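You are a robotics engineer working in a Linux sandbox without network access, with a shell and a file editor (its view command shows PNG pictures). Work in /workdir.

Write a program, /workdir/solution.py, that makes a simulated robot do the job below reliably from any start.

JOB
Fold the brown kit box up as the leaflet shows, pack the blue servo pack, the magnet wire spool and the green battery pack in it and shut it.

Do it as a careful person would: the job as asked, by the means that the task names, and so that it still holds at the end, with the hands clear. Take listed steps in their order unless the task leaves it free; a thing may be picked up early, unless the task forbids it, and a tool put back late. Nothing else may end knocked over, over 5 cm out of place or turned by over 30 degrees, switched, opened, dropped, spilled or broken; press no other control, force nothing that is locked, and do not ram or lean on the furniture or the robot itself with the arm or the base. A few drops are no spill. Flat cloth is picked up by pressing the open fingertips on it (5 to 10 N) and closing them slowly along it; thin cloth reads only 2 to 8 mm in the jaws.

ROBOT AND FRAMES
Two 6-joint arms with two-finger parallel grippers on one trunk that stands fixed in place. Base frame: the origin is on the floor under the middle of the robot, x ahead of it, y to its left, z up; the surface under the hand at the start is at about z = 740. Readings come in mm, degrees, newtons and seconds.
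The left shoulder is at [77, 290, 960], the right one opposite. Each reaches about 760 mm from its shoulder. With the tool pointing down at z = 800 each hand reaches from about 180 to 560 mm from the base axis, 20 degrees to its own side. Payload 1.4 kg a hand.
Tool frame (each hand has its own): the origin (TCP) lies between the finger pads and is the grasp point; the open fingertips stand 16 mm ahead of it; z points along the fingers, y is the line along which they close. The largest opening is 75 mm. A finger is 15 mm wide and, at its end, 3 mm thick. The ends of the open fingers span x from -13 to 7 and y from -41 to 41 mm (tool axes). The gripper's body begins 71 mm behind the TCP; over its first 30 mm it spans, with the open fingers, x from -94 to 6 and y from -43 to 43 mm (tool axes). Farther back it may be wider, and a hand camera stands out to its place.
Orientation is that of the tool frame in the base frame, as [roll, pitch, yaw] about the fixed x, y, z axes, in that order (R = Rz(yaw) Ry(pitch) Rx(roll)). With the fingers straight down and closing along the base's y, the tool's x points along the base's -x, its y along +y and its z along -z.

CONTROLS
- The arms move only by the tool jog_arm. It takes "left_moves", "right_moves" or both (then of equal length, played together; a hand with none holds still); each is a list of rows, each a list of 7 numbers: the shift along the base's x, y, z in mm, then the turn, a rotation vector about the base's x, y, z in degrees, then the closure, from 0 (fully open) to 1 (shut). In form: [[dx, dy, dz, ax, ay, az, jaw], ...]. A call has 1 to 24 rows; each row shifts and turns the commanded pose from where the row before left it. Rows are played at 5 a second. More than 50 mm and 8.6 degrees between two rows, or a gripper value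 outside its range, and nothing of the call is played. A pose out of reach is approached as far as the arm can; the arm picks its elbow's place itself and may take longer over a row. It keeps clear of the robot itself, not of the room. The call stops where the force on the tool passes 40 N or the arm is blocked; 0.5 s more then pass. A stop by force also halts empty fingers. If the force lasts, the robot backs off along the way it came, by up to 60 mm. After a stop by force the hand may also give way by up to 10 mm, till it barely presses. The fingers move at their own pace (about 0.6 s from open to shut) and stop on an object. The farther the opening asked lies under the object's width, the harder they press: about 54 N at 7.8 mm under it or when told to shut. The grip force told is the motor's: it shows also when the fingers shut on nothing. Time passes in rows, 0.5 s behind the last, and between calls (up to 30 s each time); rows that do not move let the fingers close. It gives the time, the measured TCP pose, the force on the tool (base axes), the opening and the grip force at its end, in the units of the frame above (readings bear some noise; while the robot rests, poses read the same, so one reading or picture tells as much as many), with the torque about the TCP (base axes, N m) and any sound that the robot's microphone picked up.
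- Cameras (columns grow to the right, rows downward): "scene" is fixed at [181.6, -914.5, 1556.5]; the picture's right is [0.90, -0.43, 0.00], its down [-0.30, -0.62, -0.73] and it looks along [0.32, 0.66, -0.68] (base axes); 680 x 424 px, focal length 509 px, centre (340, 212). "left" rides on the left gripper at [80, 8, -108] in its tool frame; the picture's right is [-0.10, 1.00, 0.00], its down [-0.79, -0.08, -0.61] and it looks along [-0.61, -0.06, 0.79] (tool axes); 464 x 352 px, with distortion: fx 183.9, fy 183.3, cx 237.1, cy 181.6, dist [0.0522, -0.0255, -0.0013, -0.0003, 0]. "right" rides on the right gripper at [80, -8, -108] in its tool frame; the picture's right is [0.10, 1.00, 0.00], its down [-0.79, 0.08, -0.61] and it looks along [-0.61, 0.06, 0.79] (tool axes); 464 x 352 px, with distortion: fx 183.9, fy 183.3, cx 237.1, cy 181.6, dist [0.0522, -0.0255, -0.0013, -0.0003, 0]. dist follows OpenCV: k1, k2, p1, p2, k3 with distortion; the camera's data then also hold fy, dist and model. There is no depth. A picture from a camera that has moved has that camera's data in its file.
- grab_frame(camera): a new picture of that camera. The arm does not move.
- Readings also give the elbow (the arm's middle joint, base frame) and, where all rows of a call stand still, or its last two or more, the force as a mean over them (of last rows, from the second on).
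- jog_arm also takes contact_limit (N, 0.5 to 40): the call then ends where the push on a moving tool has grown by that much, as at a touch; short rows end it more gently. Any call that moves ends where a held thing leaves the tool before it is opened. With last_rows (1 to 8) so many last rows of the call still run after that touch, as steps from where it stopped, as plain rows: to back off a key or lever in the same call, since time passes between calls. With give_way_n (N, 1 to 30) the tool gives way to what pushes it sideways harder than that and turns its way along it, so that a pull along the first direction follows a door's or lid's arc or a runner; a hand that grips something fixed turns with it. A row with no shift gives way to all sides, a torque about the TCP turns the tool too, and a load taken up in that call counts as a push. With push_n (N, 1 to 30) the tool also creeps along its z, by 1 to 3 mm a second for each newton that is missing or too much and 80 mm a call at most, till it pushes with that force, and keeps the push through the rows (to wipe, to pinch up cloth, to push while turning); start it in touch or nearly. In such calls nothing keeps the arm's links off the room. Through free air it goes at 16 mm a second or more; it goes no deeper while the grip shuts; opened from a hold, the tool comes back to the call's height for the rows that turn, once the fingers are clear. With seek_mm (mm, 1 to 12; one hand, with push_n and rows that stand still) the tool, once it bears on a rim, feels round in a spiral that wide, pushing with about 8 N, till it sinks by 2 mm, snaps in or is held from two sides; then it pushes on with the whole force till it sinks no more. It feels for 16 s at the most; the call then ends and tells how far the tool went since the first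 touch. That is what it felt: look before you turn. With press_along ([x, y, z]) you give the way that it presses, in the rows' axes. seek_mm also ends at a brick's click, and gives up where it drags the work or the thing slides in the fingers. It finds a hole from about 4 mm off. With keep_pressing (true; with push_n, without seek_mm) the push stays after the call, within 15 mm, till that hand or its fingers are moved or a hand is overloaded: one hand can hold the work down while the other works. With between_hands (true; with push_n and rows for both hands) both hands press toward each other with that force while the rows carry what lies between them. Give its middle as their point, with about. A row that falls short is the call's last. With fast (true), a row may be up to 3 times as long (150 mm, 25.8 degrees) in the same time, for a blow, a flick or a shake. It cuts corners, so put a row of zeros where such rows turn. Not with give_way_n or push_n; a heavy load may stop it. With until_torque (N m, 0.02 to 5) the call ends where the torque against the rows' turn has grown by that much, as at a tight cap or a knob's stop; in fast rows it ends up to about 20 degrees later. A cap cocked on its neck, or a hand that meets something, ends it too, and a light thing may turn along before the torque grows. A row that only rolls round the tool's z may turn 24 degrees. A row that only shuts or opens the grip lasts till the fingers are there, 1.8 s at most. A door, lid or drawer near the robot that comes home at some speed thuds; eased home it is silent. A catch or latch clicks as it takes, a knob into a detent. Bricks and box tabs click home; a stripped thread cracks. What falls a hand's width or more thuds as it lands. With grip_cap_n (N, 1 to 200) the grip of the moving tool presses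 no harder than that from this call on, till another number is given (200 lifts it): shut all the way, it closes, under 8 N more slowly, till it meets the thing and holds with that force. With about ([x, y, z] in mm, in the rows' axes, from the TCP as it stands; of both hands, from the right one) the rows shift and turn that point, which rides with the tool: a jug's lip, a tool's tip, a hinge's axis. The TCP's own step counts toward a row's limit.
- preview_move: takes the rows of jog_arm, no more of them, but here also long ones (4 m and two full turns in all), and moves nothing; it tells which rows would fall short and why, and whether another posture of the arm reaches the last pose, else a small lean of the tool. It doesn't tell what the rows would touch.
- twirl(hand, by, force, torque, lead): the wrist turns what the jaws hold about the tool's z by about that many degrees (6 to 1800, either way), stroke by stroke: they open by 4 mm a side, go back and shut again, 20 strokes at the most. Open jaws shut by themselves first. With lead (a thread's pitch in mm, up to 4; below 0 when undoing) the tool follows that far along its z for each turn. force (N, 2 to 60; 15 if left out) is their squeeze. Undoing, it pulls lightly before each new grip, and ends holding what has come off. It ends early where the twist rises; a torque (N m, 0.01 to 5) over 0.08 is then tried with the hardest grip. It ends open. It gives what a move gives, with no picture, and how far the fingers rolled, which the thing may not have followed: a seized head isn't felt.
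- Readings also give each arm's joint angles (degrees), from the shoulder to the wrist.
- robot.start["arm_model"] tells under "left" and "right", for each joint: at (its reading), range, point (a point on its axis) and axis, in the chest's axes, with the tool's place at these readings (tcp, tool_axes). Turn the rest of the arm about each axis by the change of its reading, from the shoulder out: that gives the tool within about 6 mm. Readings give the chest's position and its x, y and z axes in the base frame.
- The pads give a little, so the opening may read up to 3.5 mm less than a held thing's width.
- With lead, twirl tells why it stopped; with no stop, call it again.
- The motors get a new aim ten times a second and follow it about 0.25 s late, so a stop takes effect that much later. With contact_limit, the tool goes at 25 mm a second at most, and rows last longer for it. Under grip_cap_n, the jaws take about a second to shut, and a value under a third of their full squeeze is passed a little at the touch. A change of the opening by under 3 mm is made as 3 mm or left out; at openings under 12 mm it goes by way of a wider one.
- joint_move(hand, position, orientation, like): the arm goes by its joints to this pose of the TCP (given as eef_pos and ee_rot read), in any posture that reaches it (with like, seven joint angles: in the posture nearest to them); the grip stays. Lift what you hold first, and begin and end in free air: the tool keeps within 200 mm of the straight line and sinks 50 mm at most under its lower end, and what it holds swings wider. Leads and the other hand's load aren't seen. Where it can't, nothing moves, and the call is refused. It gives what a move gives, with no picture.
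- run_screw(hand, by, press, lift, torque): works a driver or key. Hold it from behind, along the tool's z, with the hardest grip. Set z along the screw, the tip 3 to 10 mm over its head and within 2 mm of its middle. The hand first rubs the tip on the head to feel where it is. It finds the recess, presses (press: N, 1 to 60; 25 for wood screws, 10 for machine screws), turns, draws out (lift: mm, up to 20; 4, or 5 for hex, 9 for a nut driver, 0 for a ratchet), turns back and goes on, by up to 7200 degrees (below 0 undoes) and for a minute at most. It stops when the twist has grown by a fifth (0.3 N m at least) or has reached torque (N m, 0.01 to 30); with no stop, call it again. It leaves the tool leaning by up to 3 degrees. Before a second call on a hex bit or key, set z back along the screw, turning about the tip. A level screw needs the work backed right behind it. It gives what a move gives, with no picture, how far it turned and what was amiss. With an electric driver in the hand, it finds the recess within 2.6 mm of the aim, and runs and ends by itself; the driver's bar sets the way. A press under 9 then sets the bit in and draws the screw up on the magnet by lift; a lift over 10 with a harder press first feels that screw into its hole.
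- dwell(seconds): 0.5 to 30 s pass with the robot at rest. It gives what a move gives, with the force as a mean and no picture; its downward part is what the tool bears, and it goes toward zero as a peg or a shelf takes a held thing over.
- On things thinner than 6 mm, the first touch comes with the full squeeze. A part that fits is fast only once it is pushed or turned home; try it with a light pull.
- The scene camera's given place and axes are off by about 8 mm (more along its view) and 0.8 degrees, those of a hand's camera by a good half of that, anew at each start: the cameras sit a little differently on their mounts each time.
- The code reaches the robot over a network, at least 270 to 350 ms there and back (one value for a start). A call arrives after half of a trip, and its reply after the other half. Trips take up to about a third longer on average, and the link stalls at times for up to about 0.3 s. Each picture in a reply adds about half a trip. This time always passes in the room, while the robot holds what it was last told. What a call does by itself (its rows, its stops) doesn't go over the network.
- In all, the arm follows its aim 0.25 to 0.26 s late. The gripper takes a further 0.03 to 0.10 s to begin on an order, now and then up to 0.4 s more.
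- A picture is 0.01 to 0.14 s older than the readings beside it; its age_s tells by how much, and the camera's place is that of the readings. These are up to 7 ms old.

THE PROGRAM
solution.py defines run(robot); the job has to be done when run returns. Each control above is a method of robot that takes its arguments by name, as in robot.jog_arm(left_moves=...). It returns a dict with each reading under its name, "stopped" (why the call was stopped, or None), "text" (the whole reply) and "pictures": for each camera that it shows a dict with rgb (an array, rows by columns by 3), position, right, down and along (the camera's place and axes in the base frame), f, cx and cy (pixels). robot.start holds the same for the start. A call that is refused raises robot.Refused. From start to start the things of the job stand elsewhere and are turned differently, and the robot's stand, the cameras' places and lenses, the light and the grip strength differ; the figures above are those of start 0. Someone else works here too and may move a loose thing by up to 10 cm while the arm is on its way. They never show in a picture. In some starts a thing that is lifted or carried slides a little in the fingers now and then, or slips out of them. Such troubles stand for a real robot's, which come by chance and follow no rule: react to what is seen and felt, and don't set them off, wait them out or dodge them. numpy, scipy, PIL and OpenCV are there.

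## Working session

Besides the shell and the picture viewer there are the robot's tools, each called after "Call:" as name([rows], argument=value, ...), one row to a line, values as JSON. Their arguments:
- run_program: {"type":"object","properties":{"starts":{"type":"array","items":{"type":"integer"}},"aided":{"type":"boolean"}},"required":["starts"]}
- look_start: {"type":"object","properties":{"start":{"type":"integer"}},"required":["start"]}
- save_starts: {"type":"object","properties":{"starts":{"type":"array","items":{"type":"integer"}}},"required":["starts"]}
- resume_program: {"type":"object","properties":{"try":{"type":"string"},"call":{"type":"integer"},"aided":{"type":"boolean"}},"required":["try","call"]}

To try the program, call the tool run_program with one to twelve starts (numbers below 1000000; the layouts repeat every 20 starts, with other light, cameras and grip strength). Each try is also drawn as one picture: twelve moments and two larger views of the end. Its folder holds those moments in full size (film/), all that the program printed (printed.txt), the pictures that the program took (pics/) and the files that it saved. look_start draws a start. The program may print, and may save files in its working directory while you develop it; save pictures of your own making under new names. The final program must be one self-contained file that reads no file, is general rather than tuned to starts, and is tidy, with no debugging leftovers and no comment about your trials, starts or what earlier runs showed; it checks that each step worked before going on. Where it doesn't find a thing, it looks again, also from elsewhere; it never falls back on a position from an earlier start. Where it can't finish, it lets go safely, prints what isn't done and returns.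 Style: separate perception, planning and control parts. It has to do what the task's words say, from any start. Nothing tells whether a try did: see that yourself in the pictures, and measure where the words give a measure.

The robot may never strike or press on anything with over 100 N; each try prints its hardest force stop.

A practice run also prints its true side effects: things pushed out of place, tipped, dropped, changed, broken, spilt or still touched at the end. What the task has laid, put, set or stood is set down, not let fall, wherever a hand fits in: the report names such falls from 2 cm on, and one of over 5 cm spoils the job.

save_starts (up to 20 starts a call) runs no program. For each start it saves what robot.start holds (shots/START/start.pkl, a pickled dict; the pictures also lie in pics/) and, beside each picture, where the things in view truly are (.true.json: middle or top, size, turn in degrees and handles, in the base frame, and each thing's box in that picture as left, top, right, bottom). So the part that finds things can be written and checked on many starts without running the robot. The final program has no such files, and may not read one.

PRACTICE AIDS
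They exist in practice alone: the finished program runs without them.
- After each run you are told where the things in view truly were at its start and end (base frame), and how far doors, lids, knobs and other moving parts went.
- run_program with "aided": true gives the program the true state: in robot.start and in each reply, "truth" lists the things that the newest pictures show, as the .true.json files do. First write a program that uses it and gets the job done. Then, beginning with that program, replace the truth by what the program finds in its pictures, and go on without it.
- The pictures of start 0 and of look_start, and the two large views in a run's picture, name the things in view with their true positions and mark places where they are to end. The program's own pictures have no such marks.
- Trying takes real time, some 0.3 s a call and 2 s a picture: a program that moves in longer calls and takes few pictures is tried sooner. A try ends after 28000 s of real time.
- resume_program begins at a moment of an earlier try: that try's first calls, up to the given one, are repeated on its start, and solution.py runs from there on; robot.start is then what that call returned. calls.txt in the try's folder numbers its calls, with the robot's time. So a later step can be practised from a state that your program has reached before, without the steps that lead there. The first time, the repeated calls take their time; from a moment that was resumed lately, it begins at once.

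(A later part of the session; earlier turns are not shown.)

```bash
cd /workdir; cat src/f2_hands.py
```

```text
# =====================================================================================================
# Control: strokes on the card and on the parts.  Each begins and ends with the hand in the air above them.
# =====================================================================================================

PRESS, INWARD = 17.0, 4.5
NO_CAP = 200


class Hands:
    def __init__(self, rig):
        self.rig = rig

    def press_down(self, arm, pose):
        arm.go(pose.raised(22)).move(pose.place, step=10).move(force=pose.push)
        self.rig.play()

    def withdraw(self, arm):
        arm.move(force=ZERO, torque=ZERO).shift(max(HOVER - arm.goal[2], 10) * Z)
        self.rig.play()

    def let_go(self, arm):
        """Open the jaws a little, wherever they are, and draw them up out of the work; a stretched arm is drawn in
        and a leaning hand set more upright."""
        arm.take_up(None if arm.unsure else arm.command)
        inward = arm.frame.axes.T @ (SHOULDER[arm.hand] - arm.position)
        inward *= np.clip(15 - arm.chain.solve(arm.position, arm.axes)[1], 0, 30) / norm(inward)
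        arm.jaws(arm.width + 16).wait(3).shift(inward / 3 - 20 * arm.attitude[:, 2], step=10)
        upright = turn(np.cross(Z, arm.attitude[:, 2]), 35) @ arm.attitude
        arm.shift(inward + np.clip(HOVER + 15 - arm.goal[2], 20, 80) * Z, axes=upright, step=15)
        self.rig.play(grip_cap_n=NO_CAP)

    def plant(self, arm, pinch, values):
        """Set the inner fingertip down, and again with an allowance if it comes to stand too far off its spot; by a
        low flap, the outer one is set on the table.  Gives how far inside the crease it is aimed and stands."""
        c, (start, lean, gap), aim = pinch.crease, pinch.first, pinch.inside
        wide = min(gap + CARD * sin(start) + 10, FULL_GAP)
        for attempt in range(3):
            landing = c.pose(*values, aim, lean - 2 * pinch.low, wide)
            arm.go(landing.raised(max(arm.goal[2], 12))).go(landing.raised(12)).go(landing, step=6).wait(1)
            arm.move(force=-PRESS * Z, torque=6 * pinch.low * wide * c.along, rows=3)
            self.rig.play(grip_cap_n=16)
            inside = (c.spot - arm.tip) @ c.out
            if abs(inside - pinch.inside) < 4.5 or attempt == 2:
                return aim, float(np.clip(inside, pinch.inside - 6, pinch.inside + 6))
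            aim += np.clip(0.8 * (pinch.inside - inside), -12, 12)
            arm.move(force=ZERO, torque=ZERO, rows=2)

    def pinch_up(self, arm, pinch, values):
        def at(lean, gap, force=None):
            return c.pose(*values, aim, lean + slope * (1 - lean / 60), gap, force)

        rig, c = self.rig, pinch.crease
        aim, inside = self.plant(arm, pinch, values)
        pinch, push = Pinch(c, pinch.first[0], inside), -PRESS * Z - INWARD * c.out
        _, lean, gap = pinch.first
        slope = np.degrees(np.arcsin(arm.attitude[2, 1])) * np.sign(arm.attitude[:, 1] @ c.out) - lean
        arm.move(axes=at(lean, gap).axes, force=push, torque=5.5 * pinch.low * gap * c.along, rows=1)
        arm.jaws(gap - 6).move(point=at(lean, gap).point, rows=4)
        rig.play()
        arm.move(torque=-330 * c.along, rows=1)
        for _, lean, gap in pinch.lifting:
            arm.go(at(lean, gap, push), gap=max(gap - 12, 0), rows=1)
        arm.wait(1)
        rig.play(grip_cap_n=c.light_grip)
        if pinch.bending:
            for _, lean, gap in pinch.bending:
                arm.go(at(lean, gap, -(PRESS + 4) * Z - 6.5 * c.out), gap=min(gap - 2, arm.gap), rows=1)
            arm.wait(8)
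            rig.play(grip_cap_n=c.firm_grip)
        gap = min(inside + max(c.length * cos(pinch.rest), 0) + 14, FULL_GAP)
        arm.go(at(lean * 0.8, max(arm.width + 7, gap - 15), -9 * Z), torque=ZERO, rows=3)
        arm.go(at(6, gap).raised(8), rows=5).go(at(0, gap).raised(HOVER))
        rig.play(settle=True, grip_cap_n=NO_CAP)

    def tow(self, arm, tow, values):
        rig, frame = self.rig, arm.frame
        goal = Frame(tow.goal.origin + (frame.origin - tow.start.origin) * Z, tow.goal.yaw)
        astride = tow.grip(*values, False)
        arm.go(astride.raised(HOVER)).go(astride, step=14).go(tow.grip(*values), rows=3).wait(3)
        rig.play(grip_cap_n=22)
        for share in np.linspace(0, 1, int(frame.apart(goal) / 10) + 3)[1:]:
            arm.frame = frame.toward(goal, share)
            arm.go(tow.grip(*values), rows=1)
        arm.wait(3).go(astride, rows=3).wait(1).go(astride.raised(HOVER))
        rig.play(settle=True, grip_cap_n=22)
        return goal

    def fold_ear(self, arm, ear, values, wall, start):
        """Take an ear between the fingers, turn it far past square, and bring it back.  Tells whether it stayed
        between them."""
        def at(angle, wall=86.0, gap=0.0):
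            return ear.pose(*values, angle, wall, gap)

        rig, astride, angle = self.rig, ear.astride(*values, start, wall), max(float(values[1]), start)
        arm.go(astride.raised(60)).go(astride, step=14)
        arm.go(at((start + angle) / 2, 86, astride.gap / 3), rows=2).go(at(angle), rows=2).wait(3)
        rig.play(grip_cap_n=25)
        if arm.width > CARD / 3:
            for angle in np.linspace(angle, EAR_OVERFOLD, int((EAR_OVERFOLD - angle) / 7.5) + 2)[1:]:
                arm.go(at(angle), rows=1)
            arm.wait(4)
            for angle in np.linspace(EAR_OVERFOLD, 90, 10)[1:]:
                arm.go(at(angle), rows=1)
            rig.play()
        held = arm.width > CARD / 3
        arm.go(at(angle, 85, 26), rows=2).wait(1).go(at(angle, 87, 26).raised(HOVER))
        rig.play(settle=True, grip_cap_n=NO_CAP)
        return held

    def follow(self, arm, poses, most_miss=np.inf, **options):
        """Pass through poses against springy card, adding to their force what it takes to keep up with them.  Tells
        whether the hand got through."""
        extra = ZERO
        for pose in poses:
            for _ in range(3):
                arm.go(pose, force=pose.push + extra, rows=2)
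                self.rig.play(**options)
                miss = (pose.place - arm.tip) * vec(0, 1, 1)
                extra = np.clip(extra + 0.09 * miss, (0, -4, -8), (0, 3.5, 3.5))
                if norm(miss) < 8:
                    break
            if norm(miss) > most_miss:
                return False
        return True

    def peel_front(self, arm, stroke, values):
        """Bend the flat front wall up by the inner wall's edge, far enough for that to stay off the table.  The
        fingertip slides up to the edge as its push on the table is eased."""
        landing, touching = stroke.ready(values), stroke.pose(values, 0)
        arm.go(landing.raised(14)).go(landing, step=6).move(force=-4 * Z, rows=2)
        arm.go(touching, force=touching.push - 10 * Z, rows=4).go(touching, force=touching.push - 2 * Z, rows=8)
        self.rig.play(grip_cap_n=NO_CAP)
        for pose in stroke.path(values):
            arm.go(pose, rows=1)
        arm.wait(2).go(stroke.pose(values, 32, 20), step=12).go(stroke.pose(values, 24, 30).raised(HOVER))
        self.rig.play(settle=True)

    def raise_front(self, arm, stroke, values):
        beside = stroke.ready(values)
        arm.go(beside.raised(beside.place[2] + 20)).go(beside, step=8)
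        self.follow(arm, stroke.path(values), grip_cap_n=20)
        for wall in (76, 64, 52, 40):
            arm.go(stroke.pose(values, wall, (90 - wall) / 3), rows=1)
        arm.shift(35 * Z)
        self.rig.play(settle=True, grip_cap_n=NO_CAP)

    def hook_front(self, arm, stroke, values):
        """Tells whether the inner wall was between the fingers."""
        rig, last = self.rig, stroke.astride(values)
        arm.go(stroke.ready(values)).go(last, step=10).move(gap=0, rows=3).wait(3)
        rig.play(grip_cap_n=26)
        held = arm.width > CARD / 3
        if held:
            for pose in stroke.path(values):
                arm.go(pose, torque=-20 * pose.push[2] * X, rows=1)
            arm.wait(4)
            rig.play()
            last = stroke.pose(values, 22, 88, 42)
            arm.go(last, gap=0, torque=ZERO, rows=10)
        arm.go(last, rows=3).wait(1).go(last.backed(45), step=15)
        rig.play(settle=True, grip_cap_n=26)
        return held

    def tuck_front(self, arm, stroke, values):
        """Tells whether the tabs may have gone into their slots."""
        rig = self.rig
        arm.go(stroke.ready(values), step=12)
        self.follow(arm, stroke.path(values), grip_cap_n=30)
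        arm.jaws(0).wait(3)
        rig.play()
        squeezed = 2 * CARD < arm.width < 5 * CARD
        if squeezed:
            self.press_home(arm, stroke, values)
        arm.jaws(40).move(force=ZERO, rows=2)
        for pose in stroke.parting(values):
            arm.go(pose, step=15)
        rig.play(settle=True, grip_cap_n=NO_CAP)
        return squeezed

    def press_home(self, arm, stroke, values):
        """Bear down on the ridge with the hand's heel.  The tabs click home as the jaws ease their hold."""
        rig = self.rig
        arm.go(stroke.pressing(values, 0), rows=8)
        for force in (32, 34, 34):
            clicks = rig.clicks
            arm.go(stroke.pressing(values, force), rows=9).wait(3)
            rig.play(grip_cap_n=8)
            arm.jaws(14).wait(3)
            rig.play()
            if rig.clicks > clicks:
                return
            arm.go(stroke.pressing(values, 8), rows=4).wait(2)

    def lift_lid(self, arm, stroke, values):
        """Lift the lid by its flap, far enough for it to stay off the table."""
        rig, astride = self.rig, stroke.astride(values)
        arm.go(astride, step=14).go(stroke.pose(values, stroke.start, 0), force=ZERO, rows=5).wait(3)
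        rig.play(grip_cap_n=22)
        arm.go(stroke.pose(values, stroke.start, stroke.lean), rows=6).wait(3)
        rig.play()
        for angle in np.arange(stroke.end, stroke.start, -4)[::-1]:
            arm.go(stroke.pose(values, angle, stroke.lean), rows=1)
        arm.wait(2)
        for angle in np.arange(stroke.end, 21, -6):
            arm.go(stroke.pose(values, angle, np.clip(angle - 30, 0, stroke.lean)), force=ZERO, rows=1)
        rig.play()
        arm.jaws(60).wait(3).shift(50 * Z)
        rig.play(settle=True, grip_cap_n=NO_CAP)

    def push_lid(self, arm, stroke, values):
        arm.go(stroke.ready(values), step=15)
        for pose in stroke.path(values):
            arm.go(pose, step=14)
        self.rig.play(grip_cap_n=NO_CAP)

    def raise_lid(self, arm, stroke, values):
        """Push the back wall square, and let it come back slowly."""
        self.push_lid(arm, stroke, values)
        for angle in np.arange(stroke.end, 46, -7):
            arm.go(stroke.pose(values, angle), force=ZERO)
        clear = stroke.pose(values, 46, 20)
        arm.go(clear).go(clear.backed(70))
        self.rig.play(settle=True)

    def lower_lid(self, arm, stroke, values):
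        self.push_lid(arm, stroke, values)
        self.follow(arm, stroke.lowering(values), 24)

    def draw_flap(self, arm, stroke, values, overlap):
        """Tells whether the lid came down as far as it should."""
        return self.follow(arm, stroke.drawing(values, overlap), 24, grip_cap_n=12)

    def tuck_flap(self, arm, stroke, values, overlap, way):
        """Stand the flap on the front wall, and squeeze it so far inward."""
        arm.go(stroke.squeezing(values, overlap, way), gap=arm.gap, rows=5).wait(1)
        arm.go(stroke.squeezing(values, overlap, way), rows=2).wait(5)
        self.rig.play(grip_cap_n=18)

    def press_lid(self, arm, stroke, values):
        arm.go(stroke.pressing(values, 175, 4), rows=6).go(stroke.pressing(values, 180, 5), rows=3).move(force=Y - 10 * Z).wait(3)
        self.rig.play()

    def leave_lid(self, arm, stroke, values):
        arm.move(force=ZERO).shift(12 * Z).shift(50 * Z).go(stroke.pose(values, 100, 10))
        self.rig.play(settle=True, grip_cap_n=NO_CAP)

    def pick_up(self, arm, part, pose, span):
        """Tells whether the part is in the jaws; the arm's frame is the part's."""
        rig, sink = self.rig, (pose.gap - span) / 2 * abs(pose.axes[2, 1])
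        arm.go(pose.raised(40)).go(pose, step=10).wait(1)
        rig.play()
        if arm.tip[2] < pose.place[2] + 11:
            arm.jaws(0).shift(-sink * Z, rows=4).wait(3)
            rig.play(grip_cap_n=45)
        if not span - 6 < arm.width < span + 4 or arm.gap:
            arm.jaws(pose.gap).wait(3).go(pose.raised(HOVER))
            rig.play(settle=True)
            return False
        arm.load = (part.outline()[0] - pose.place) @ pose.axes + pose.point
        arm.shift(20 * Z, step=10)
        rig.play()
        return True

    def set_down(self, arm, pose):
        arm.go(pose.raised(max(arm.goal[2], 18))).go(pose.raised(18), step=18).go(pose, step=6).move(force=-2.5 * Z).wait(2)
        self.rig.play()
        if arm.tip[2] > pose.place[2] + 13:
            arm.go(pose.raised(HOVER), step=18)
            self.rig.play()
            raise Stopped("the part has come down on something")
        arm.load = NOTHING
        arm.jaws(pose.gap + 8).move(force=ZERO).wait(3).go(pose.raised(HOVER + 10), gap=arm.gap, step=18)
        self.rig.play(settle=True)
```

```bash
cd /workdir; cat src/e2_steps.py
```

```text
# =====================================================================================================
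# Planning: the poses of the steps, in the box frame
# =====================================================================================================

@dataclass(frozen=True)
class Crease(Step):
    """A crease that is folded from the flat.  spot is its middle, out points along the flap.  Card springs back,
    so once it rests above steep it is bent to overfold, and has to come to rest at enough."""
    panel: str
    spot: np.ndarray
    out: np.ndarray
    length: float
    half_span: float
    overfold: float
    enough: float
    steep: float = 34.0
    light_grip: float = 11.0
    firm_grip: float = 16.0

    @property
    def ranges(self):
        return (-self.half_span, 0, self.half_span, 1), (-28, 0, 28, 7)

    @property
    def along(self):
        return np.cross(Z, self.out)

    def radial(self, angle):
        return self.out * cos(angle) + Z * sin(angle)

    def normal(self, angle):
        return Z * cos(angle) - self.out * sin(angle)

    def pose(self, facing, slide, roll, inside, lean, gap, force=None):
        """The jaws across the crease, the inner fingertip on the card, the hand leant the way that the flap folds."""
        axes = turn(self.out, roll) @ tool_axes(heading(self.along) + facing)
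        place = self.spot - inside * self.out + scaled(self.along, slide) + CARD * Z
        return Pose(place, turn(-self.along, lean) @ axes, finger_point(axes, -self.out, gap), gap, force)

    def poses(self, *values):
        inside = FULL_GAP - 8 - self.length
        return [self.pose(*values, inside, 0, FULL_GAP).raised(HOVER), self.pose(*values, inside, 0, FULL_GAP, -24 * Z - 6 * self.out),
                self.pose(*values, 10, 40, 50, -22 * Z - 6 * self.out), self.pose(*values, inside + 10, 47, 25, -14 * Z)]


PAD_REACH = 40.0    # how far up a finger the edge of a flap may lie


def planting(c, start):
    """How far inside a crease the fingertip is planted, for the jaws to span a flap that stands at this angle."""
    rise = c.length * sin(start)
    span = np.sqrt((FULL_GAP - 8) ** 2 - rise ** 2 + min(rise, PAD_REACH) ** 2)
    return min(span - max(c.length * cos(start), 0) - CARD * sin(start), c.length)


def lifting_path(c, inside, start, steep):
    """Angles, leans and openings that lift a flap between a planted fingertip and the other finger's pad, with its
    edge sticking to the pad, until the hand can lean no farther or the flap stands steep to the jaws."""
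    angle = np.arange(start, 170.0)
    x, z = inside + c.length * cos(angle), c.length * sin(angle)
    held = min(z[0], PAD_REACH)
    gap = np.sqrt(np.maximum(x * x + z * z - held ** 2, 1))
    lean = np.degrees(np.arctan2(z, x) - np.arctan2(held, gap))
    count = max(np.argmax((lean > 45) | (angle - lean > steep) | (angle > c.overfold)), 1)
    return angle[:count], lean[:count], gap[:count]


def bending_path(c, inside, start, first_lean):
    """The same for pushing a steep flap over by closing the jaws."""
    angle = np.linspace(start, c.overfold, 40)
    lean = np.interp(angle, (start, (start + c.overfold) / 2), (first_lean, 42))
    between = angle - lean
    on_pad = inside * cos(lean) + c.length * cos(between) + CARD * sin(between)
    on_tip = (inside * sin(angle) + CARD) / np.maximum(sin(between), 0.3)
    return angle, lean, np.minimum.accumulate(np.where(between < 90, on_pad, on_tip))


def in_rows(path, pace):
    """A path's values at even steps of so many degrees or mm."""
    _, leans, gaps = path
    way = np.cumsum(np.maximum(np.diff(leans, prepend=leans[0]), -np.diff(gaps, prepend=gaps[0]))) / pace
    return [[np.interp(step, way, values) for values in path] for step in np.linspace(0, way[-1], int(way[-1]) + 2)[1:]]


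class Pinch:
    """One stroke on a flap that stands at the angle start.  A fingertip is planted inside the crease, and the other
    finger lifts the flap's edge as the jaws close and the hand leans; a flap that is steep enough is then pushed
    right over.  Its paths list angle, lean and opening."""

    def __init__(self, c, start, inside=None):
        self.crease, self.low, bend = c, start < 22, start > c.steep
        self.inside = inside or (12 if start < 8 else planting(c, start))
        lifting = lifting_path(c, self.inside, start, 55 if bend else 70)
        self.first, self.lifting = [path[0] for path in lifting], in_rows(lifting, 7)
        self.bending = in_rows(bending_path(c, self.inside, *self.lifting[-1][:2]), 4) if bend else []
        self.rest = max(sprung_back((self.lifting + self.bending)[-1][0]), start)


def sprung_back(angle):
    """Where a crease comes to rest after it was bent to an angle."""
    return 0.6 * (angle - 13)


EAR_OVERFOLD, EAR_ENOUGH = 166.0, 83.0


@dataclass(frozen=True)
class Ear(Step):
    """An ear of a standing side wall; side and end tell at which corner of the box."""
    panel: str
    side: int
    end: int
    kinds, ranges = (90, -90), ((0, 0, 45, 10),)

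    @property
    def wall(self):
        return PANELS[self.panel].parent

    @property
    def hands(self):
        return ("left",) if self.end > 0 else ("right",)

    def pose(self, facing, head_start, angle, wall=86.0, gap=0.0):
        """The ear between the fingers.  The hand may begin turned ahead of the ear, to spare its wrist."""
        sense = self.side * self.end
        tilt = turn(self.side * Y, 90 - wall)
        away = self.end * facing > 0
        place = vec(0, self.end * 71.2, 29) + apply(turn(Z, sense * angle), self.end * (42 if away else 50) * Y)
        axes = tool_axes(facing + sense * np.maximum(min(angle, 158), head_start))
        return Pose(vec(self.side * 84, 0, 0) + apply(tilt, place), tilt @ axes, FINGERTIP, gap)

    def astride(self, facing, head_start, start, wall=86.0):
        """The open fingers on both sides of an ear that stands at the angle start."""
        pose = self.pose(facing, head_start, start, 88, 32 + 0.45 * np.max(head_start - start, initial=0))
        pose.place = self.pose(facing, head_start, start, wall).place + self.side * 2 * X
        return pose

    def poses(self, *values):
        return [self.astride(*values, 0).raised(HOVER)] + [self.pose(*values, angle) for angle in (0, 45, 75, 105, 135, EAR_OVERFOLD)]


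HOOKED = 48.0    # with so much curl, the inner wall can be pressed down from above


def radial(angle):
    """Along a panel at the front that stands at this angle."""
    return vec(0, cos(angle), sin(angle))


@dataclass(frozen=True)
class Front(Step):
    """A stroke on the front wall, which rests at the angle wall, and on the inner wall; curl is the sum of the two
    folds between them.  A lean above 0 takes the hand's top out of the box."""
    wall: float
    curl: float
    ranges = (-10, 0, 10, 4), (-20, 0, 20, 10)

    @staticmethod
    def corner(wall):
        return vec(0, 74.5, CARD / 2) + 49.2 * radial(wall)

    @classmethod
    def edge(cls, wall, curl):
        return cls.corner(wall) + 6.6 * radial(wall + 0.3 * curl) + 45.7 * radial(wall + curl)

    @staticmethod
    def hand(values, tip, side, lean, gap, force=None):
        """With the tip of its finger on this side along y at a place; for side 0, with the middle between the tips."""
        facing, slide, roll = values
        axes = turn(Y, roll) @ tool_axes(facing)
        return Pose(tip + scaled(X, slide), turn(-X, lean) @ axes, finger_point(axes, side * Y, gap), gap, force)

    def ready(self, values):
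        """Just short of the card."""
        raise NotImplementedError

    def path(self, values):
        raise NotImplementedError

    def hover(self, values):
        return self.ready(values).raised(max(self.edge(self.wall, self.curl)[2] + 30, HOVER))

    def poses(self, *values):
        path = self.path(values)
        return [self.hover(values), self.ready(values), *path[::-(len(path) // 3 + 1)]]


class Peeling(Front):
    """The outer finger's pad lifts the inner wall's edge off the table by friction."""

    def pose(self, values, wall, clear=0.0):
        tip = (self.edge(wall, wall / 2) - CARD / 2 * Z) * vec(1, 1, 0.85) + clear * Y
        return self.hand(values, tip, 1, 8, 30, -np.interp(wall, (20, 30, 46), (10, 5, 2)) * Y * (clear == 0))

    def ready(self, values):
        return self.pose(values, 0, 10)

    def path(self, values):
        return [self.pose(values, wall) for wall in range(4, 50, 4)]


class Raising(Front):
    """The shut fingers push the wall square: a straight one near its edge, a hooked one at its corner."""

    def pose(self, values, wall, clear=0.0):
        if self.curl > HOOKED:
            end, angle, push = self.corner(wall), wall, np.interp(wall, (20, 86), (3, 7.5))
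        else:
            end, angle, push = self.edge(wall, self.curl + 8), wall + self.curl + 8, 2.8
        slope = max(angle, 68)
        tip = end - min(12, end[2] - 3) * radial(slope) + 4.3 * radial(slope - 90) + clear * Y
        force = push * radial(angle + 90) - 2.5 * ramp(angle, 65, 20) * radial(angle)
        return self.hand(values, tip, 0, 42, 0, force * (clear == 0))

    def ready(self, values):
        return self.pose(values, self.wall - 6 * (self.curl < HOOKED), 20)

    def path(self, values):
        return [self.pose(values, wall) for wall in np.linspace(self.wall + 9, 90, 8)]


class Hooking(Front):
    """The inner wall is gripped, and turned far inward while the front wall is laid on the table."""

    def pose(self, values, wall, angle, gap=0.0, force=None):
        tip = self.edge(wall, angle - wall) - 21 * radial(angle) - 6 * cos(values[0]) * X
        return self.hand(values, tip, 0, np.clip(90 - angle, -46, 44), gap, force)

    def astride(self, values):
        return self.pose(values, self.wall, self.wall + self.curl, 42)

    def ready(self, values):
        return self.astride(values).backed(40)

    def path(self, values):
        steps = (self.wall, min(self.wall, 12), 2), (self.wall + self.curl, 85, 136), (0, 6, 10)
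        rows = zip(*[np.interp(np.linspace(0, 1, 22), (0, 0.4, 1), column) for column in steps])
        return [self.pose(values, wall, angle, 0, -press * Z) for wall, angle, press in rows]


class Tucking(Front):
    """The inner fingertip presses the hooked inner wall over the ears and down against them, while the outer finger
    backs the front wall.  The fingers work near one end, so that the hand's heel can then press the other end home."""
    ranges = (-4, 0, 4, 4), (-15, 0, 15, 10)
    # the angles of inner and front wall, the tip's way from the edge, lean, opening, force inward and downward
    course = vec((135, 60, 13, 42, 52, 1, 1), (158, 66, 13, 42, 49, 1.5, 2.8), (175, 73, 13, 40, 44, 2, 3.6),
                 (191, 80, 13, 28, 40, 2.5, 4.2), (211, 85, 12, 14, 37, 1.6, 6.5), (234, 88, 10, 3, 30, 1, 5),
                 (252, 90, 9, 0, 22, 1, 4), (270, 90, 9, 0, 9, 1, 4))

    def hand(self, values, tip, *others):
        return super().hand(values, tip - 52 * cos(values[0]) * X, *others)

    def pose(self, values, angle, clear=0.0):
        wall, inset, lean, gap, inward, downward = (np.interp(angle, self.course[:, 0], column) for column in self.course.T[1:])
        wall = max(min(wall, angle - self.curl), self.wall)
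        tip = self.edge(wall, angle - wall) - inset * radial(angle) - (CARD / 2 + clear) * radial(angle + 90)
        return self.hand(values, tip, -1, lean, max(gap, 54 * (clear > 0)), -(inward * Y + downward * Z) * (clear == 0))

    def ready(self, values):
        return self.pose(values, self.wall + self.curl, 18)

    def path(self, values):
        return [self.pose(values, angle) for angle in np.arange(270, min(self.wall + self.curl, 200), -11)[::-1]]

    def pressing(self, values, force):
        facing, slide, roll = values
        pose = self.hand((facing, slide, 22 * cos(facing) + 0 * roll), vec(0, 71.5, 20), 0, 0, 0)
        return Pose(pose.place + apply(pose.axes, HEEL - FINGERTIP), pose.axes, HEEL, 0, -force * Z)

    def parting(self, values):
        return [self.hand(values, vec(0, 74, 22), 0, 0, 70), self.hand(values, vec(0, 82, 95), 0, 12, 70)]

    def poses(self, *values):
        return [*super().poses(*values), self.pressing(values, 32), self.parting(values)[-1]]


def front_stroke(wall, curl):
    """What is to be done next to a front wall that rests so."""
    if curl > HOOKED:
        return Tucking(wall, curl) if wall > np.interp(curl, (72, 85), (12, 38)) else Raising(wall, curl)
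    if wall + curl > 34:
        return Hooking(wall, curl)
    return Raising(wall, curl) if Front.edge(wall, max(curl, 0))[2] > 13 else Peeling(wall, curl)


@dataclass(frozen=True)
class Lid(Step):
    """A stroke on the back wall, the lid and its flap, which rest at these angles.  The angle of a pose is the sum of
    the first two folds; the back wall stops at a right angle."""
    wall: float
    lid: float
    flap: float
    hands, ranges = ("right",), ((-35, 0, 35, 4), (-20, 0, 20, 8))

    @property
    def start(self):
        return self.wall + self.lid

    @staticmethod
    def radial(angle):
        return vec(0, -cos(angle), sin(angle))

    @staticmethod
    def normal(angle):
        return vec(0, sin(angle), cos(angle))

    def corner(self, angle):
        """The flap's crease.  The lid's own crease takes more of the turn once it has been bent."""
        wall = min(self.wall + np.interp(self.lid, (8, 30), (0.86, 0.64)) * (angle - self.start), 90)
        return vec(0, -74.5, CARD / 2) + 49.2 * self.radial(wall) + 139 * self.radial(angle)

    @staticmethod
    def hand(values, tip, side, lean, gap, force=None):
        """With the tip of its finger on this side along y at a place; for side 0, with the middle between the tips."""
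        facing, slide, roll = values
        axes = turn(-X, lean) @ turn(Y, roll) @ tool_axes(facing)
        return Pose(tip + scaled(X, slide), axes, finger_point(axes, side * Y, gap), gap, force)


class Lifting(Lid):
    """The creased flap is taken between the jaws and bent past square, so that it can be tucked in later with little
    force.  It is pulled as it rises, so that the back wall folds, not the lid."""
    end, lean = 66.0, 24.0

    def pose(self, values, angle, lean):
        force = self.normal(angle) + 3 * self.radial(angle) if angle > self.start else -2 * Z
        return self.hand(values, self.corner(angle) + 16 * self.normal(lean), 0, lean, 0, force)

    def astride(self, values):
        overhang = 40 * cos(self.start + self.flap)
        return self.hand(values, self.corner(self.start) + 14 * Z - (overhang / 2 + 4) * Y, 0, 0, abs(overhang) + 28)

    def poses(self, *values):
        return [self.astride(values).raised(HOVER), self.pose(values, self.start, self.lean), self.pose(values, self.end, self.lean)]


class Pushing(Lid):
    """The shut fingers get under the lifted lid and push it until the back wall is square."""
    end = 101.0

    def pose(self, values, angle, clear=0.0):
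        lean = np.interp(angle, (15, 45, 110), (-54, -40, -36))
        slope = max(angle, 110 + lean)
        tip = self.corner(angle) - 22 * self.radial(slope) - (CARD + clear) * self.normal(slope)
        return self.hand(values, np.maximum(tip, (0, -np.inf, 10)), -1, lean, 0, 1.5 * self.normal(angle) * (clear == 0))

    def ready(self, values):
        return self.pose(values, self.start, 24)

    def path(self, values):
        return [self.pose(values, angle) for angle in np.linspace(self.start, self.end, int(abs(self.end - self.start) / 4) + 2)]

    def poses(self, *values):
        return [self.ready(values).backed(40).raised(self.corner(self.start)[2] + 50), self.ready(values), self.pose(values, self.end)]


class Shutting(Pushing):
    """The fore fingertip pushes the lid over by its flap, which also presses the box on the table, until the rear one
    bears on the lid.  The flap is drawn in and stood on the front wall, and from there squeezed into the box.  The
    overlap is the rear fingertip's way from the flap's crease."""
    end, overlap, inside, outside = 124.0, 52.0, 61.0, 74.5

    @property
    def landing(self):
        """Where along y the flap's edge would come down."""
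        return -74.5 - 49.2 * cos(self.wall) + norm(139 * self.radial(0) + 40 * self.radial(self.flap))

    def pose(self, values, angle, clear=0.0):
        slope = angle + self.flap + 10 * ramp(angle, max(self.start, 55), max(self.start + 15, 90))
        tip = self.corner(angle) + 27 * self.radial(slope) - (CARD / 2 + clear) * self.normal(slope)
        force = np.interp(angle, (35, 100), (0.5, 1.8)) * self.normal(angle) - 3 * ramp(angle, 58, 85) * self.radial(angle)
        return self.hand(values, tip, 1, np.interp(angle, (100, self.end), (-40, -22)), 56, force * (clear == 0) * (self.lid < 25))

    def bearing(self, values, angle, overlap, tilt, gap, forward, down):
        """The rear fingertip on the lid, with the hand tilted against the lid's normal."""
        tip = self.corner(angle) - overlap * self.radial(angle) - CARD * self.normal(angle)
        return self.hand(values, tip, -1, angle + tilt - 180, gap, forward * Y - down * Z)

    def lowering(self, values):
        return [self.bearing(values, angle, overlap, 31, 56, forward, down) for angle, overlap, forward, down in
                ((130, 41, 0.5, 3), (136, 39, 0.9, 2.4), (142, 37, 1.2, 1.8), (148, 37, 1.2, 1.5), (153, 40, 1.2, 1.5))]

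    def drawing(self, values, overlap):
        """The jaws open to get at the flap near its edge, where it takes the least force."""
        return [self.bearing(values, angle, overlap - less, tilt, gap, forward, 1.2) for angle, less, tilt, gap, forward in
                ((155, 10, 26, 75, 0.5), (156, 0, 29, 75, -0.3), (157, 0, 34, 68, -0.9), (158, 0, 39, 61, -1.4),
                 (161, 0, 38, 60, -1.5), (164, 0, 36, 59, -1.5))]

    def squeezing(self, values, overlap, way):
        return self.bearing(values, 166, overlap, 33, 59 - way, -1.2, 9)

    def pressing(self, values, angle, force):
        return self.bearing(values, angle, 48, -6, 58, 0, force)

    def overlook(self, values):
        return self.hand(values, vec(0, 56, 125), 1, 5, 50)

    def poses(self, *values):
        return [*super().poses(*values), self.pose(values, 95), self.drawing(values, self.overlap)[-1],
                self.squeezing(values, self.overlap, 0), self.overlook(values), self.pressing(values, 180, 10)]


@dataclass(frozen=True)
class Hold(Step):
    """The shut fingers press the card down, within spread of a spot; the kind tells the spot's y."""
    kinds: tuple = field()
    spread: tuple
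    force: float

    @property
    def ranges(self):
        return [(-s, 0, s, 3) for s in self.spread] + [(-170, 0, 170, 1), (-28, 0, 28, 4), (-28, 0, 28, 4)]

    def poses(self, spot, x, y, yaw, lean_x, lean_y):
        pose = Pose(scaled(X, x) + scaled(Y, spot + y) + CARD * Z, tool_axes(yaw, scaled(X, lean_x) + scaled(Y, lean_y)),
                    FINGERTIP, 0, -self.force * Z)
        return [pose.raised(HOVER), pose]


class LidHold(Hold):
    """It keeps clear of where the flap gets to when the back wall is pushed square."""

    def obstacles(self, frame):
        return [Slab(patch(frame.to_base(vec(*[(x, y, 0) for x in (-78, 78) for y in (-75, 0)]))), 212, 170)]


@dataclass(frozen=True)
class Tow(Step):
    """A standing flap is pinched, and the box slid from one frame to another.  The kind tells the flap's crease,
    its angle, and which way the hand faces."""
    kinds: tuple = field()
    start: Frame
    goal: Frame
    ranges = (-25, 0, 25, 3), (-25, 0, 25, 5)

    def grip(self, kind, slide, lean, shut=True):
        c, angle, facing = kind
        height = max(c.length * sin(angle) - 18, 12)
        face, edge = height * cos(angle) / sin(angle), c.length * cos(angle)
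        place = c.spot + (face + edge) / 2 * c.out + scaled(c.along, slide) + height * Z
        return Pose(place, tool_axes(heading(c.along) + facing) @ turn(Y, lean), FINGERTIP, 0 if shut else abs(edge - face) + 32)

    def poses(self, *values):
        astride = self.grip(*values, False)
        arrived = astride.moved(self.goal, self.start)
        return [astride.raised(HOVER), astride, arrived, arrived.raised(HOVER)]


@dataclass(frozen=True)
class Carry(Step):
    """A part is taken from one frame and set down near another, with a margin round it; the kind tells how the jaws
    are turned to it at either.  The hand leans about the line of closing, and at first a little across it."""
    part: Part
    source: Frame
    target: Frame
    leeway: tuple
    margin: float
    kinds: tuple = field()

    @property
    def ranges(self):
        along, across, turning = self.leeway
        spin = (-180, 0, 180, 0) if self.part.round else (-6, 0, 6, 3)
        return (-25, 0, 52, 8), (-7, 0, 7, 8), spin, (-along, 0, along, 6), (-across, 0, across, 6), (-turning, 0, turning, 4)

    def grip(self, place, yaw, lean, cross, gap):
        ahead = apply(turn(Z, yaw), -X)
        axes = turn(ahead, cross) @ tool_axes(yaw) @ turn(Y, -lean)
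        tips = place - scaled(ahead, 8 * np.tan(np.radians(lean - 25))) + scaled(Z, 4 + gap / 2 * np.abs(sin(cross)))
        return Pose(tips, axes, FINGERTIP, gap)

    def taking(self, kind, lean, cross, spin, *_):
        """In the source's frame."""
        return self.grip(ZERO, kind[0] + spin, lean, cross, min(self.part.span(kind[0]) + 24, FULL_GAP))

    def setting(self, kind, lean, _cross, _spin, x, y, yaw):
        """In the target's frame."""
        place = scaled(X, x) + scaled(Y, y)
        pose = self.grip(place, kind[1] + yaw, lean, 0 * lean, self.part.span(kind[0]) + 1)
        foot, out = self.part.outline()
        pose.load = place[..., None, :] + apply(turn(Z, yaw + kind[1] - kind[0])[..., None, :, :], foot + self.margin * out) + 10 * Z
        return pose

    def arrival(self, kind, *values):
        """The part's frame in the target's when it has been set down."""
        *_, x, y, yaw = values
        return Frame(vec(x, y, 0), float(yaw) + kind[1] - kind[0])

    def poses(self, *values):
        taking, setting = self.taking(*values).moved(self.source, self.target), self.setting(*values)
        return [taking.raised(HOVER), taking, setting.raised(HOVER + 8), setting]


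def plan_carry(site, part, source, berth):
    """The carry that takes a part to its berth, and its stance.  A part that is too far off or ill turned for that
    is first brought nearer."""
    def rated(carry, hands=None):
        return carry, choose(Site(site.chains, carry.target, site.slabs), carry, hands)

    across = ((0, 0), (0, 180)) if part.round else ((0, 0), (0, 180), (180, 0), (180, 180))
    direct = rated(Carry(part, source, berth, (4, 4, 60 if part.round else 6), 0, across))
    if direct[1].room > 2:
        return direct
    options = [direct]
    if room_to_slabs(site.slabs, berth.to_base(part.outline()[0] + 10 * Z)) < -4:
        middle = berth.carrying(part.berth.relative(Frame(CARD * Z, 0)))
        options.append(rated(Carry(part, source, middle, (48, 34, 90), 2, across)))
    for hand in HANDS:
        way = (source.origin - SHOULDER[hand]) * vec(1, 1, 0)
        nearer = Frame(source.origin - way * (1 - min(460 / norm(way), 0.9)), source.yaw)
        for facings in ((0, 180), (90, 270))[:2 - part.round]:
            options.append(rated(Carry(part, source, nearer, (60, 60, 60), 18, tuple((f, f) for f in facings)), [hand]))
    return max(options, key=lambda option: min(option[1].room, 16) - 9 * (option[0].kinds[0][0] == 90))
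```

```bash
cd /workdir; cat src/f1_ctrl.py src/d5_watch.py
```

```text
# =====================================================================================================
# Control: soft arms that are steered by a place and a force
# =====================================================================================================

SHORTFALL_LIMIT = 15.0


class Stopped(Exception):
    """The robot ended a move early or could not follow it."""


class Arm:
    """Collects the rows of one arm.  Places, axes and forces are given in self.frame, the box frame as this
    arm's own camera last saw it.  The aim is set off from the goal by what friction and the force take."""

    def __init__(self, rig, chain):
        self.rig, self.chain, self.hand, self.nominal = rig, chain, chain.hand, Chain(chain.hand)
        self.frame, self.point, self.gap = BASE, FINGERTIP, FULL_GAP
        self.load = NOTHING
        self.lag_up, self.lag_down = JOINT_FRICTION.copy(), -JOINT_FRICTION
        self.take_up()
        self.unsure = True

    def take_up(self, command=None):
        """Start anew from the measured pose.  The command is the robot's commanded pose, in its own reckoning."""
        self.q = self.read_joints()
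        self.position, self.axes = self.chain.tcp(self.q)
        self.command = command or read_pose(self.rig.reading, self.hand)
        self.lag = self.nominal.joints(*self.command) - self.q
        self.force, self.torque, self.rows, self.unsure = ZERO, ZERO, [], False
        self.aim = (*self.command, self.closure)

    def read_joints(self):
        return self.nominal.joints(*read_pose(self.rig.reading, self.hand))

    def measured(self):
        return self.chain.tcp(self.read_joints())

    @property
    def balls(self):
        return self.chain.balls(self.q)

    @property
    def outlines(self):
        """Its balls as the arm is meant to stand, as it stands and as it is aimed."""
        return self.chain.balls(np.stack([self.q, self.read_joints(), self.nominal.joints(*self.command)])[:, None])

    @property
    def tip(self):
        position, axes = self.measured()
        return self.frame.from_base(position + axes @ self.point)

    @property
    def attitude(self):
        return self.frame.axes.T @ self.measured()[1]

    @property
    def goal(self):
        return self.frame.from_base(self.position + self.axes @ self.point)

    @property
    def width(self):
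        return self.rig.reading[self.hand + "_gripper_width"]

    @property
    def closure(self):
        return 1.0 if len(self.load) else np.clip(1 - self.gap / FULL_GAP, 0, 1)

    @property
    def felt(self):
        return self.frame.axes.T @ vec(*self.rig.reading[self.hand + "_contact_force"])

    def move(self, place=None, axes=None, force=None, gap=None, point=None, torque=None, rows=None, step=25.0):
        """Take the working point straight to a place while all else (the torque is in N mm) changes evenly."""
        start = (self.position + self.axes @ self.point, self.force, self.torque, self.point, self.gap)
        end = (None if place is None else self.frame.to_base(place), None if force is None else self.frame.axes @ force,
               None if torque is None else self.frame.axes @ torque, point, gap)
        change = [0 * a if b is None else b - a for a, b in zip(start, end)]
        axes0, spin = self.axes, ZERO if axes is None else turn_of(self.frame.axes @ axes @ self.axes.T)
        rows = rows or int(np.ceil(max(norm(change[0]) / step, norm(spin) / 6, norm(change[1]) / 8, 1)))
        for share in np.arange(1, rows + 1) / rows:
            place, self.force, self.torque, self.point, self.gap = (a + share * b for a, b in zip(start, change))
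            self.axes = turn(spin, share) @ axes0
            self.position = place - self.axes @ self.point
            self.add_row(self.chain.joints(self.position, self.axes))
        return self

    def go(self, pose, **options):
        return self.move(pose.place, pose.axes, **{"force": pose.push, "gap": pose.gap, "point": pose.point, **options})

    def jaws(self, gap):
        """From the next row on, ask for this opening."""
        self.gap = float(np.clip(gap, 0, FULL_GAP))
        return self

    def shift(self, way, **options):
        return self.move(self.goal + way, **options)

    def glide(self, route):
        """Pass through postures at an even pace."""
        route = np.vstack([self.q, route])
        steps = np.maximum(norm(np.diff(self.chain.tcp(route)[0], axis=0)) / 32, np.abs(np.diff(route, axis=0)).max(-1) / 7.5)
        way = np.r_[0, np.cumsum(steps + 1e-6)]
        for along in np.linspace(0, way[-1], int(way[-1]) + 2)[1:]:
            self.add_row(vec(*[np.interp(along, way, joint) for joint in route.T]))
        self.position, self.axes = self.chain.tcp(self.q)
        return self

    def wait(self, rows):
        return self.move(rows=rows)

    def add_row(self, q):
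        self.lag = np.clip(self.lag + 6 * (q - self.q), self.lag_down, self.lag_up)
        self.q = q
        push = self.chain.deflection(q, self.position + self.axes @ self.point, self.force, self.torque)
        lead = norm(self.chain.tcp(q + self.lag + push)[0] - self.chain.tcp(q)[0])
        self.aim = (*self.nominal.tcp(q + self.lag + push * min(1, MOST_LEAD / (lead + 1))), self.closure)
        self.rows.append(self.aim)

    def learn_friction(self):
        """After a free move, fit the allowance for friction and sag to where the joints came to rest.  A greater miss
        than they can cause means that the robot's command isn't what it is taken to be."""
        self.unsure = norm(self.tip - self.goal) > SHORTFALL_LIMIT
        if self.unsure:
            return
        lag = self.q + self.lag - self.read_joints()
        up, down = self.lag >= self.lag_up - 1e-6, self.lag <= self.lag_down + 1e-6
        miss = np.clip(np.where(up, lag - self.lag_up, np.where(down, lag - self.lag_down, 0)), -1, 1)
        self.lag_down = self.lag_down + np.where(down, 0.7, 0.25) * miss
        self.lag_up = np.maximum(self.lag_up + np.where(up, 0.7, 0.25) * miss, self.lag_down + 0.2)


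class Rig:
    """The two arms and their link to the robot."""

    def __init__(self, robot, chains):
        self.robot, self.reading, self.clicks = robot, robot.start, 0
        self.arms = {hand: Arm(self, chain) for hand, chain in chains.items()}

    def __getitem__(self, hand):
        return self.arms[hand]

    def call(self, control, **arguments):
        try:
            self.reading = control(**arguments)
        except self.robot.Refused as refusal:
            for arm in self.arms.values():
                arm.unsure = True
            raise Stopped(str(refusal)) from refusal
        self.clicks += str(self.reading.get("heard")).count("click")

    def play(self, settle=False, **options):
        """Send the collected rows; with settle, the arms end at rest in free air."""
        arms = [arm for arm in self.arms.values() if arm.rows]
        count = max([len(arm.rows) + 2 * settle for arm in arms], default=0)
        aims = [{arm.hand: arm.rows[min(k, len(arm.rows) - 1)] for arm in arms} for k in range(count)]
        for arm in arms:
            arm.rows = []
        while aims:
            moves, reached = self.cut_rows(aims)
            self.call(self.robot.jog_arm, **{hand + "_moves": rows for hand, rows in moves.items()}, **options)
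            aims = self.after_stop(aims, reached) if self.reading["stopped"] else aims[reached[-1] + 1:]
            for arm in arms:
                self.check_reach(arm)
        for arm in arms:
            if settle and not arm.force.any() and not arm.unsure:
                arm.learn_friction()

    def after_stop(self, aims, reached):
        """A stop sets the commands of both arms back to where they stand.  Card that slips along the fingers makes
        the robot stop as if it had lost a thing; for that case, this gives the aims that are still to be sent."""
        stop = self.reading["stopped"]
        if "left the tool" not in stop or any(len(arm.load) for arm in self.arms.values()):
            for arm in self.arms.values():
                arm.take_up()
            raise Stopped(stop)
        for arm in self.arms.values():
            arm.command = read_pose(self.reading, arm.hand)
        row = re.search(r"row (\d+)", stop)
        standing = {hand: arm.aim for hand, arm in self.arms.items()}
        return [{**standing, **aim} for aim in aims[reached[int(row.group(1)) - 1 if row else -1]:]]

    def cut_rows(self, aims):
        """The rows of one call, and for each row the number of the aim that it leads to."""
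        moves, reached = {hand: [] for hand in aims[0]}, []
        for k, aim in enumerate(aims):
            steps = {hand: (position - self[hand].command[0], turn_of(axes @ self[hand].command[1].T), closure)
                     for hand, (position, axes, closure) in aim.items()}
            parts = int(np.ceil(max(1, *[max(norm(way) / 49, norm(spin) / 8.5) for way, spin, _ in steps.values()])))
            if len(reached) + parts > 24:
                break
            reached += [k] * parts
            for hand, (way, spin, closure) in steps.items():
                moves[hand] += [[float(v) for v in (*way / parts, *spin / parts, closure)]] * parts
                self[hand].command = aim[hand][:2]
        return moves, reached

    def check_reach(self, arm):
        notes = [str(note) for key, note in self.reading.items() if key.startswith(arm.hand + " hand out of reach")]
        if notes:
            arm.unsure = True
            if max(map(float, re.findall(r"short by ([\d.]+) mm", notes[0])), default=0) > SHORTFALL_LIMIT:
                raise Stopped("the %s hand fell short: %s" % (arm.hand, notes[0]))

    def pin_command(self, arm):
        """Make the robot's commanded pose known again; the arm has to be in free air."""
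        position, axes = read_pose(self.reading, arm.hand)
        position = position + 5 * Z
        orientation = Rotation.from_matrix(axes).as_euler("xyz", degrees=True)
        self.call(self.robot.joint_move, hand=arm.hand, position=position.tolist(), orientation=orientation.tolist())
        arm.take_up((position, axes))

    def travel(self, arm, pose, slabs):
        """Carry a hand through free air to a pose in its frame, over the slabs and around the other arm."""
        if arm.unsure:
            self.pin_command(arm)
        goal, reach = arm.chain.solve(*pose.tool(arm.frame))
        site = Site({arm.hand: arm.chain}, arm.frame, slabs)
        outline = np.vstack([finger_outline(pose.gap), arm.load])
        route = plan_route(site, arm.hand, arm.q, goal, self[other_hand(arm.hand)].balls, outline)
        if reach < LEAST_ROOM - 10 or route is None:
            raise Stopped("the %s hand finds no way to its place" % arm.hand)
        arm.point, arm.gap = pose.point, pose.gap
        arm.glide(route)
        self.play(settle=True)
        if arm.unsure:
            self.pin_command(arm)
            arm.glide(goal)
            self.play(settle=True)


# =====================================================================================================
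# Perception: what is known of the work place
# =====================================================================================================

class Watch:
    """Keeps the box's frame and folds, the clutter and the parts' places (of packed ones: in the box frame) up to
    date from pictures."""

    def __init__(self, robot):
        self.robot = robot
        self.cameras = {hand: HandCamera(hand, robot.start) for hand in HANDS}
        self.chains = {hand: camera.chain for hand, camera in self.cameras.items()}
        self.palettes, self.latest, self.places, self.packed = {}, {}, {}, {}
        self.frame, self.drift, self.clutter = BASE, 0.0, []
        self.angles, self.doubts = np.zeros((2, len(PANELS)))
        self.other_cases = []

    def grab(self, camera):
        return Picture(self.robot.grab_frame(camera=camera)["pictures"][camera])

    def angle(self, panel):
        return self.angles[PANEL_NAMES.index(panel)]

    def sure_of(self, panels):
        return (self.doubts[panel_numbers(*panels)] < KNOWN).all()

    def expect(self, case, *other_cases):
        """The box is handled.  Each case tells how its folds may come out, as {panel: (angle, doubt)}; with no
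        doubt, a fold is locked.  The next picture that can tell them apart decides."""
        self.angles, self.doubts = self.folds(case)
        self.other_cases, self.drift = other_cases, max(self.drift, 8)

    def folds(self, case):
        angles, doubts = self.angles.copy(), self.doubts.copy()
        for number, fold in zip(panel_numbers(*case), case.values()):
            angles[number], doubts[number] = fold
        return angles, doubts

    def disturb(self, panel, doubt):
        number = PANEL_NAMES.index(panel)
        if self.doubts[number] or not self.angles[number]:
            self.doubts[number] = max(doubt, self.doubts[number])

    def loose_panels(self):
        return [name for name in PANEL_NAMES if not self.sure_of([name])]

    def place_of(self, part):
        return self.frame.carrying(self.packed[part]) if part in self.packed else self.places.get(part)

    def note_part(self, part, place):
        self.places.pop(part, None)
        self.packed.pop(part, None)
        if place and part.fits_at(self.frame.relative(place)):
            self.packed[part] = self.frame.relative(place)
        elif place:
            self.places[part] = place

    def slabs(self, box=True, without=None):
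        parts = [Slab(patch(self.place_of(part).to_base(part.outline()[0]), 4), part.size[2] + CARD)
                 for part in PARTS if part is not without and (part in self.places or part in self.packed and box)]
        return self.clutter + parts + (box_slabs(self.frame, self.angles) if box else [])

    def guess_frame(self, pictures):
        """A first frame for the flat blank, from a picture of the scene camera."""
        picture = pictures[-1].tint(Palette.learn(pictures))
        eye = picture.eye.from_base(Frame(vec(380, 30, TABLE_Z), 0.0))
        seen = BoxFit(picture, Sighting(eye, pose_play(eye, 60, 17, 6, 0.6), self.angles, self.doubts)).solve(6000)
        spin = picture.eye.axes @ seen.eye.axes.T
        ray = spin @ -seen.eye.place
        return Frame(picture.eye.place + ray * (TABLE_Z - picture.eye.place[2]) / ray[2], heading(spin @ X)), seen.good

    def survey(self, scene, pictures):
        """Measure the arms and map the table from each hand's pictures; tells whether that came out well."""
        frame, found = self.guess_frame(scene)
        views = {self.cameras[hand]: [] for hand in pictures}
        for camera, seen in views.items():
            self.palettes[camera.hand] = Palette.learn(pictures[camera.hand])
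            for picture in pictures[camera.hand]:
                self.latest[camera.hand] = picture.tint(self.palettes[camera.hand])
                eye = picture.eye.from_base(frame)
                play = pose_play(eye, *((15, 1.5) if found else (60, 15)), 10, 4, eye.place + 60 * Z)
                seen.append((picture, BoxFit(picture, Sighting(eye, play, self.angles, self.doubts)).solve(2500 if found else 8000)))
            if sum(sighting.good for _, sighting in seen) < 3:
                return False
        self.frame, misfit = calibrate(frame, views)
        eyes = [(picture, sighting.eye.to_base(self.frame)) for seen in views.values() for picture, sighting in seen if sighting.good]
        for part in PARTS:
            place, fit = max((find_part(picture, eye, part) for picture, eye in eyes), key=lambda find: find[1])
            if fit > PART_FOUND:
                self.places[part] = place
        self.clutter = [find_clutter(eyes, self.frame, self.places.values())]
        return misfit < 1.5

    def box_fit(self, picture, eye, drift, case):
        eye = eye.from_base(self.frame)
        return BoxFit(picture, Sighting(eye, pose_play(eye, drift, drift / 3, 3.5, 0.8), *self.folds(case)))

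    def foresee(self, hand, position, axes):
        """What a picture from this pose of the hand would leave in doubt."""
        fit = self.box_fit(self.latest[hand], self.cameras[hand].mount.on(position, axes), max(self.drift, 8), {})
        return fit.sighting(fit.start, foreseen=True)

    def sight(self, picture, eye, case):
        """The box in a picture: near its last place or, if it shows much better so, farther off."""
        seen = self.box_fit(picture, eye, self.drift + 2, case).solve(600 + int(40 * self.drift))
        if seen.match < 0.8:
            moved = self.box_fit(picture, eye, 55, case).solve(5000)
            turned = norm(turn_of(moved.eye.axes @ eye.from_base(self.frame).axes.T))
            if moved.match > 0.75 and moved.support > 1.3 * seen.support + 8 and turned < 50:
                return moved
        return seen

    def see_box(self, hand):
        """Look for the box with a hand's camera.  Gives the box's frame as that arm has to take it for work
        under its fingers, or None if the picture doesn't tell."""
        camera = self.cameras[hand]
        picture = self.latest[hand] = self.grab(hand).tint(self.palettes[hand])
        seen, *rivals = sorted((self.sight(picture, camera.eye(picture), case) for case in ({}, *self.other_cases)),
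                               key=lambda sighting: -sighting.evidence)
        if any(seen.evidence - rival.evidence < 4 and np.abs(seen.angles - rival.angles).max() > 25 for rival in rivals):
            return None
        (position, axes), (own_position, own_axes) = camera.tool(picture), seen.eye.carrier(camera.mount)
        spin = axes @ own_axes.T
        spot = (position + axes @ FINGERTIP) * vec(1, 1, 0) + TABLE_Z * Z
        own_spot = own_position + spin.T @ (spot - position)
        if not seen.good or seen.doubt_at(own_spot) > 4:
            return None
        yaw = heading(spin @ X)
        self.frame = Frame((position - spin @ own_position) * vec(1, 1, 0) + TABLE_Z * Z, yaw)
        self.angles, self.other_cases = np.minimum(seen.angles, STEEPEST), []
        self.doubts = np.where(seen.doubts > 0, np.maximum(seen.doubts, 2), 0)
        self.drift = min(self.drift, seen.doubt_at(ZERO))
        return Frame(spot - turn(Z, yaw) @ own_spot, yaw)

    def see_parts(self, hand, parts):
        """Look for parts with a hand's camera; gives those that it shows well.  In the box, the walls hide so much of
        them that only a plain shift counts."""
        picture = self.latest[hand] = self.grab(hand).tint(self.palettes[hand])
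        eye = self.cameras[hand].eye(picture)
        finds = {part: find_part(picture, eye, part) for part in parts}
        found = {part: place for part, (place, fit) in finds.items() if fit > PART_FOUND and norm(place.origin - eye.place) < 480}
        for part, place in found.items():
            if part not in self.packed or norm((place.origin - self.place_of(part).origin)[:2]) > 15:
                self.note_part(part, place)
        return found
```

```bash
cd /workdir; cat /tmp/h.py; echo; python /tmp/h.py 083 2>&1 | cut -c1-200 | head -120
```

```text
import pickle,glob,sys,re,numpy as np
for s in (15,17,18,3,6,9,10,16,19,0,1,13):
    d=glob.glob('/workdir/runs/%03d_start%d'%(int(sys.argv[1]),s))[0]; log=pickle.load(open(d+'/log.pkl','rb')); L=open(d+'/out.txt').read().splitlines()
    ev=[]
    for l in L:
        if 'PRESS_HOME' in l or 'TUCK_FRONT' in l or 'snapshot 3' in l: ev.append((int(l.split('/')[0])+.5,l.split()[1].replace('PRESS_HOME','P').replace('TUCK_FRONT','T')))
    T={}; last=None
    for i,(k,kw,r) in enumerate(log):
        for t in r.get('truth',[]):
            if 'now' in t: T[t['name'][14:]]=t['now']
        if r.get('heard'): ev.append((i,'%d:%s'%(i,r['heard'])))
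        if r.get('stopped') and 'left the tool' not in r['stopped']: ev.append((i+.1,'%d:STOP r%s'%(i,re.search(r'row (\d+)',r['stopped']).group(1))))
        st=tuple(round(T.get(n,0)) for n in ('front wall','wall top','inner wall'))
        if k=='grab_frame' and ev and i>ev[0][0] and (last is None or np.abs(np.subtract(st,last)).max()>4): ev.append((i+.2,str(st))); last=st
    print(s,' '.join(e[1] for e in sorted(ev)))

15 102:STOP r14 T P 262:click, click (89, 88, 92) ==
17 T P 254:STOP r18 (52, 39, 78) T (52, 20, 78) T P 315:click, click 315:STOP r18 (90, 79, 100) T P 346:STOP r20 (90, 74, 105) T P 377:STOP r20 == (53, 42, 76) (59, 44, 78) (64, 41, 80) (52, 43, 77) (
18 T P 242:click, click (89, 88, 91) == (89, 83, 96)
3 T P 202:click, click (89, 88, 91) T P == (90, 83, 96)
6 T P 244:STOP r20 (52, 35, 79) T (52, 16, 79) T P 322:click, click (89, 86, 93) == (90, 82, 98)
9 T P 345:click, click 345:STOP r2 (89, 89, 90) T P 381:STOP r17 T P 410:STOP r18 T P 438:STOP r17 ==
10 T P 308:STOP r2 (52, 33, 77) T (52, 16, 77) T P 390:click, click 391:STOP r1 (90, 83, 96) T P (90, 76, 103) T P (89, 89, 90) ==
16 T P 248:click, click (89, 87, 92) T P 279:STOP r2 T P 311:STOP r17 T P 343:STOP r18 T P 372:STOP r18 ==
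19 T P 245:click, click (89, 87, 92) ==
0 T P 231:STOP r18 (52, 37, 80) T P 269:click, click (89, 87, 92) == (90, 82, 97)
1 T P 272:STOP r3 (52, 35, 79) T P 310:STOP r19 (34, 36, 79) T (47, 20, 79) T P 381:click, click (89, 87, 92) == (90, 81, 98)
13 T P 402:click, click (89, 88, 91) ==
```

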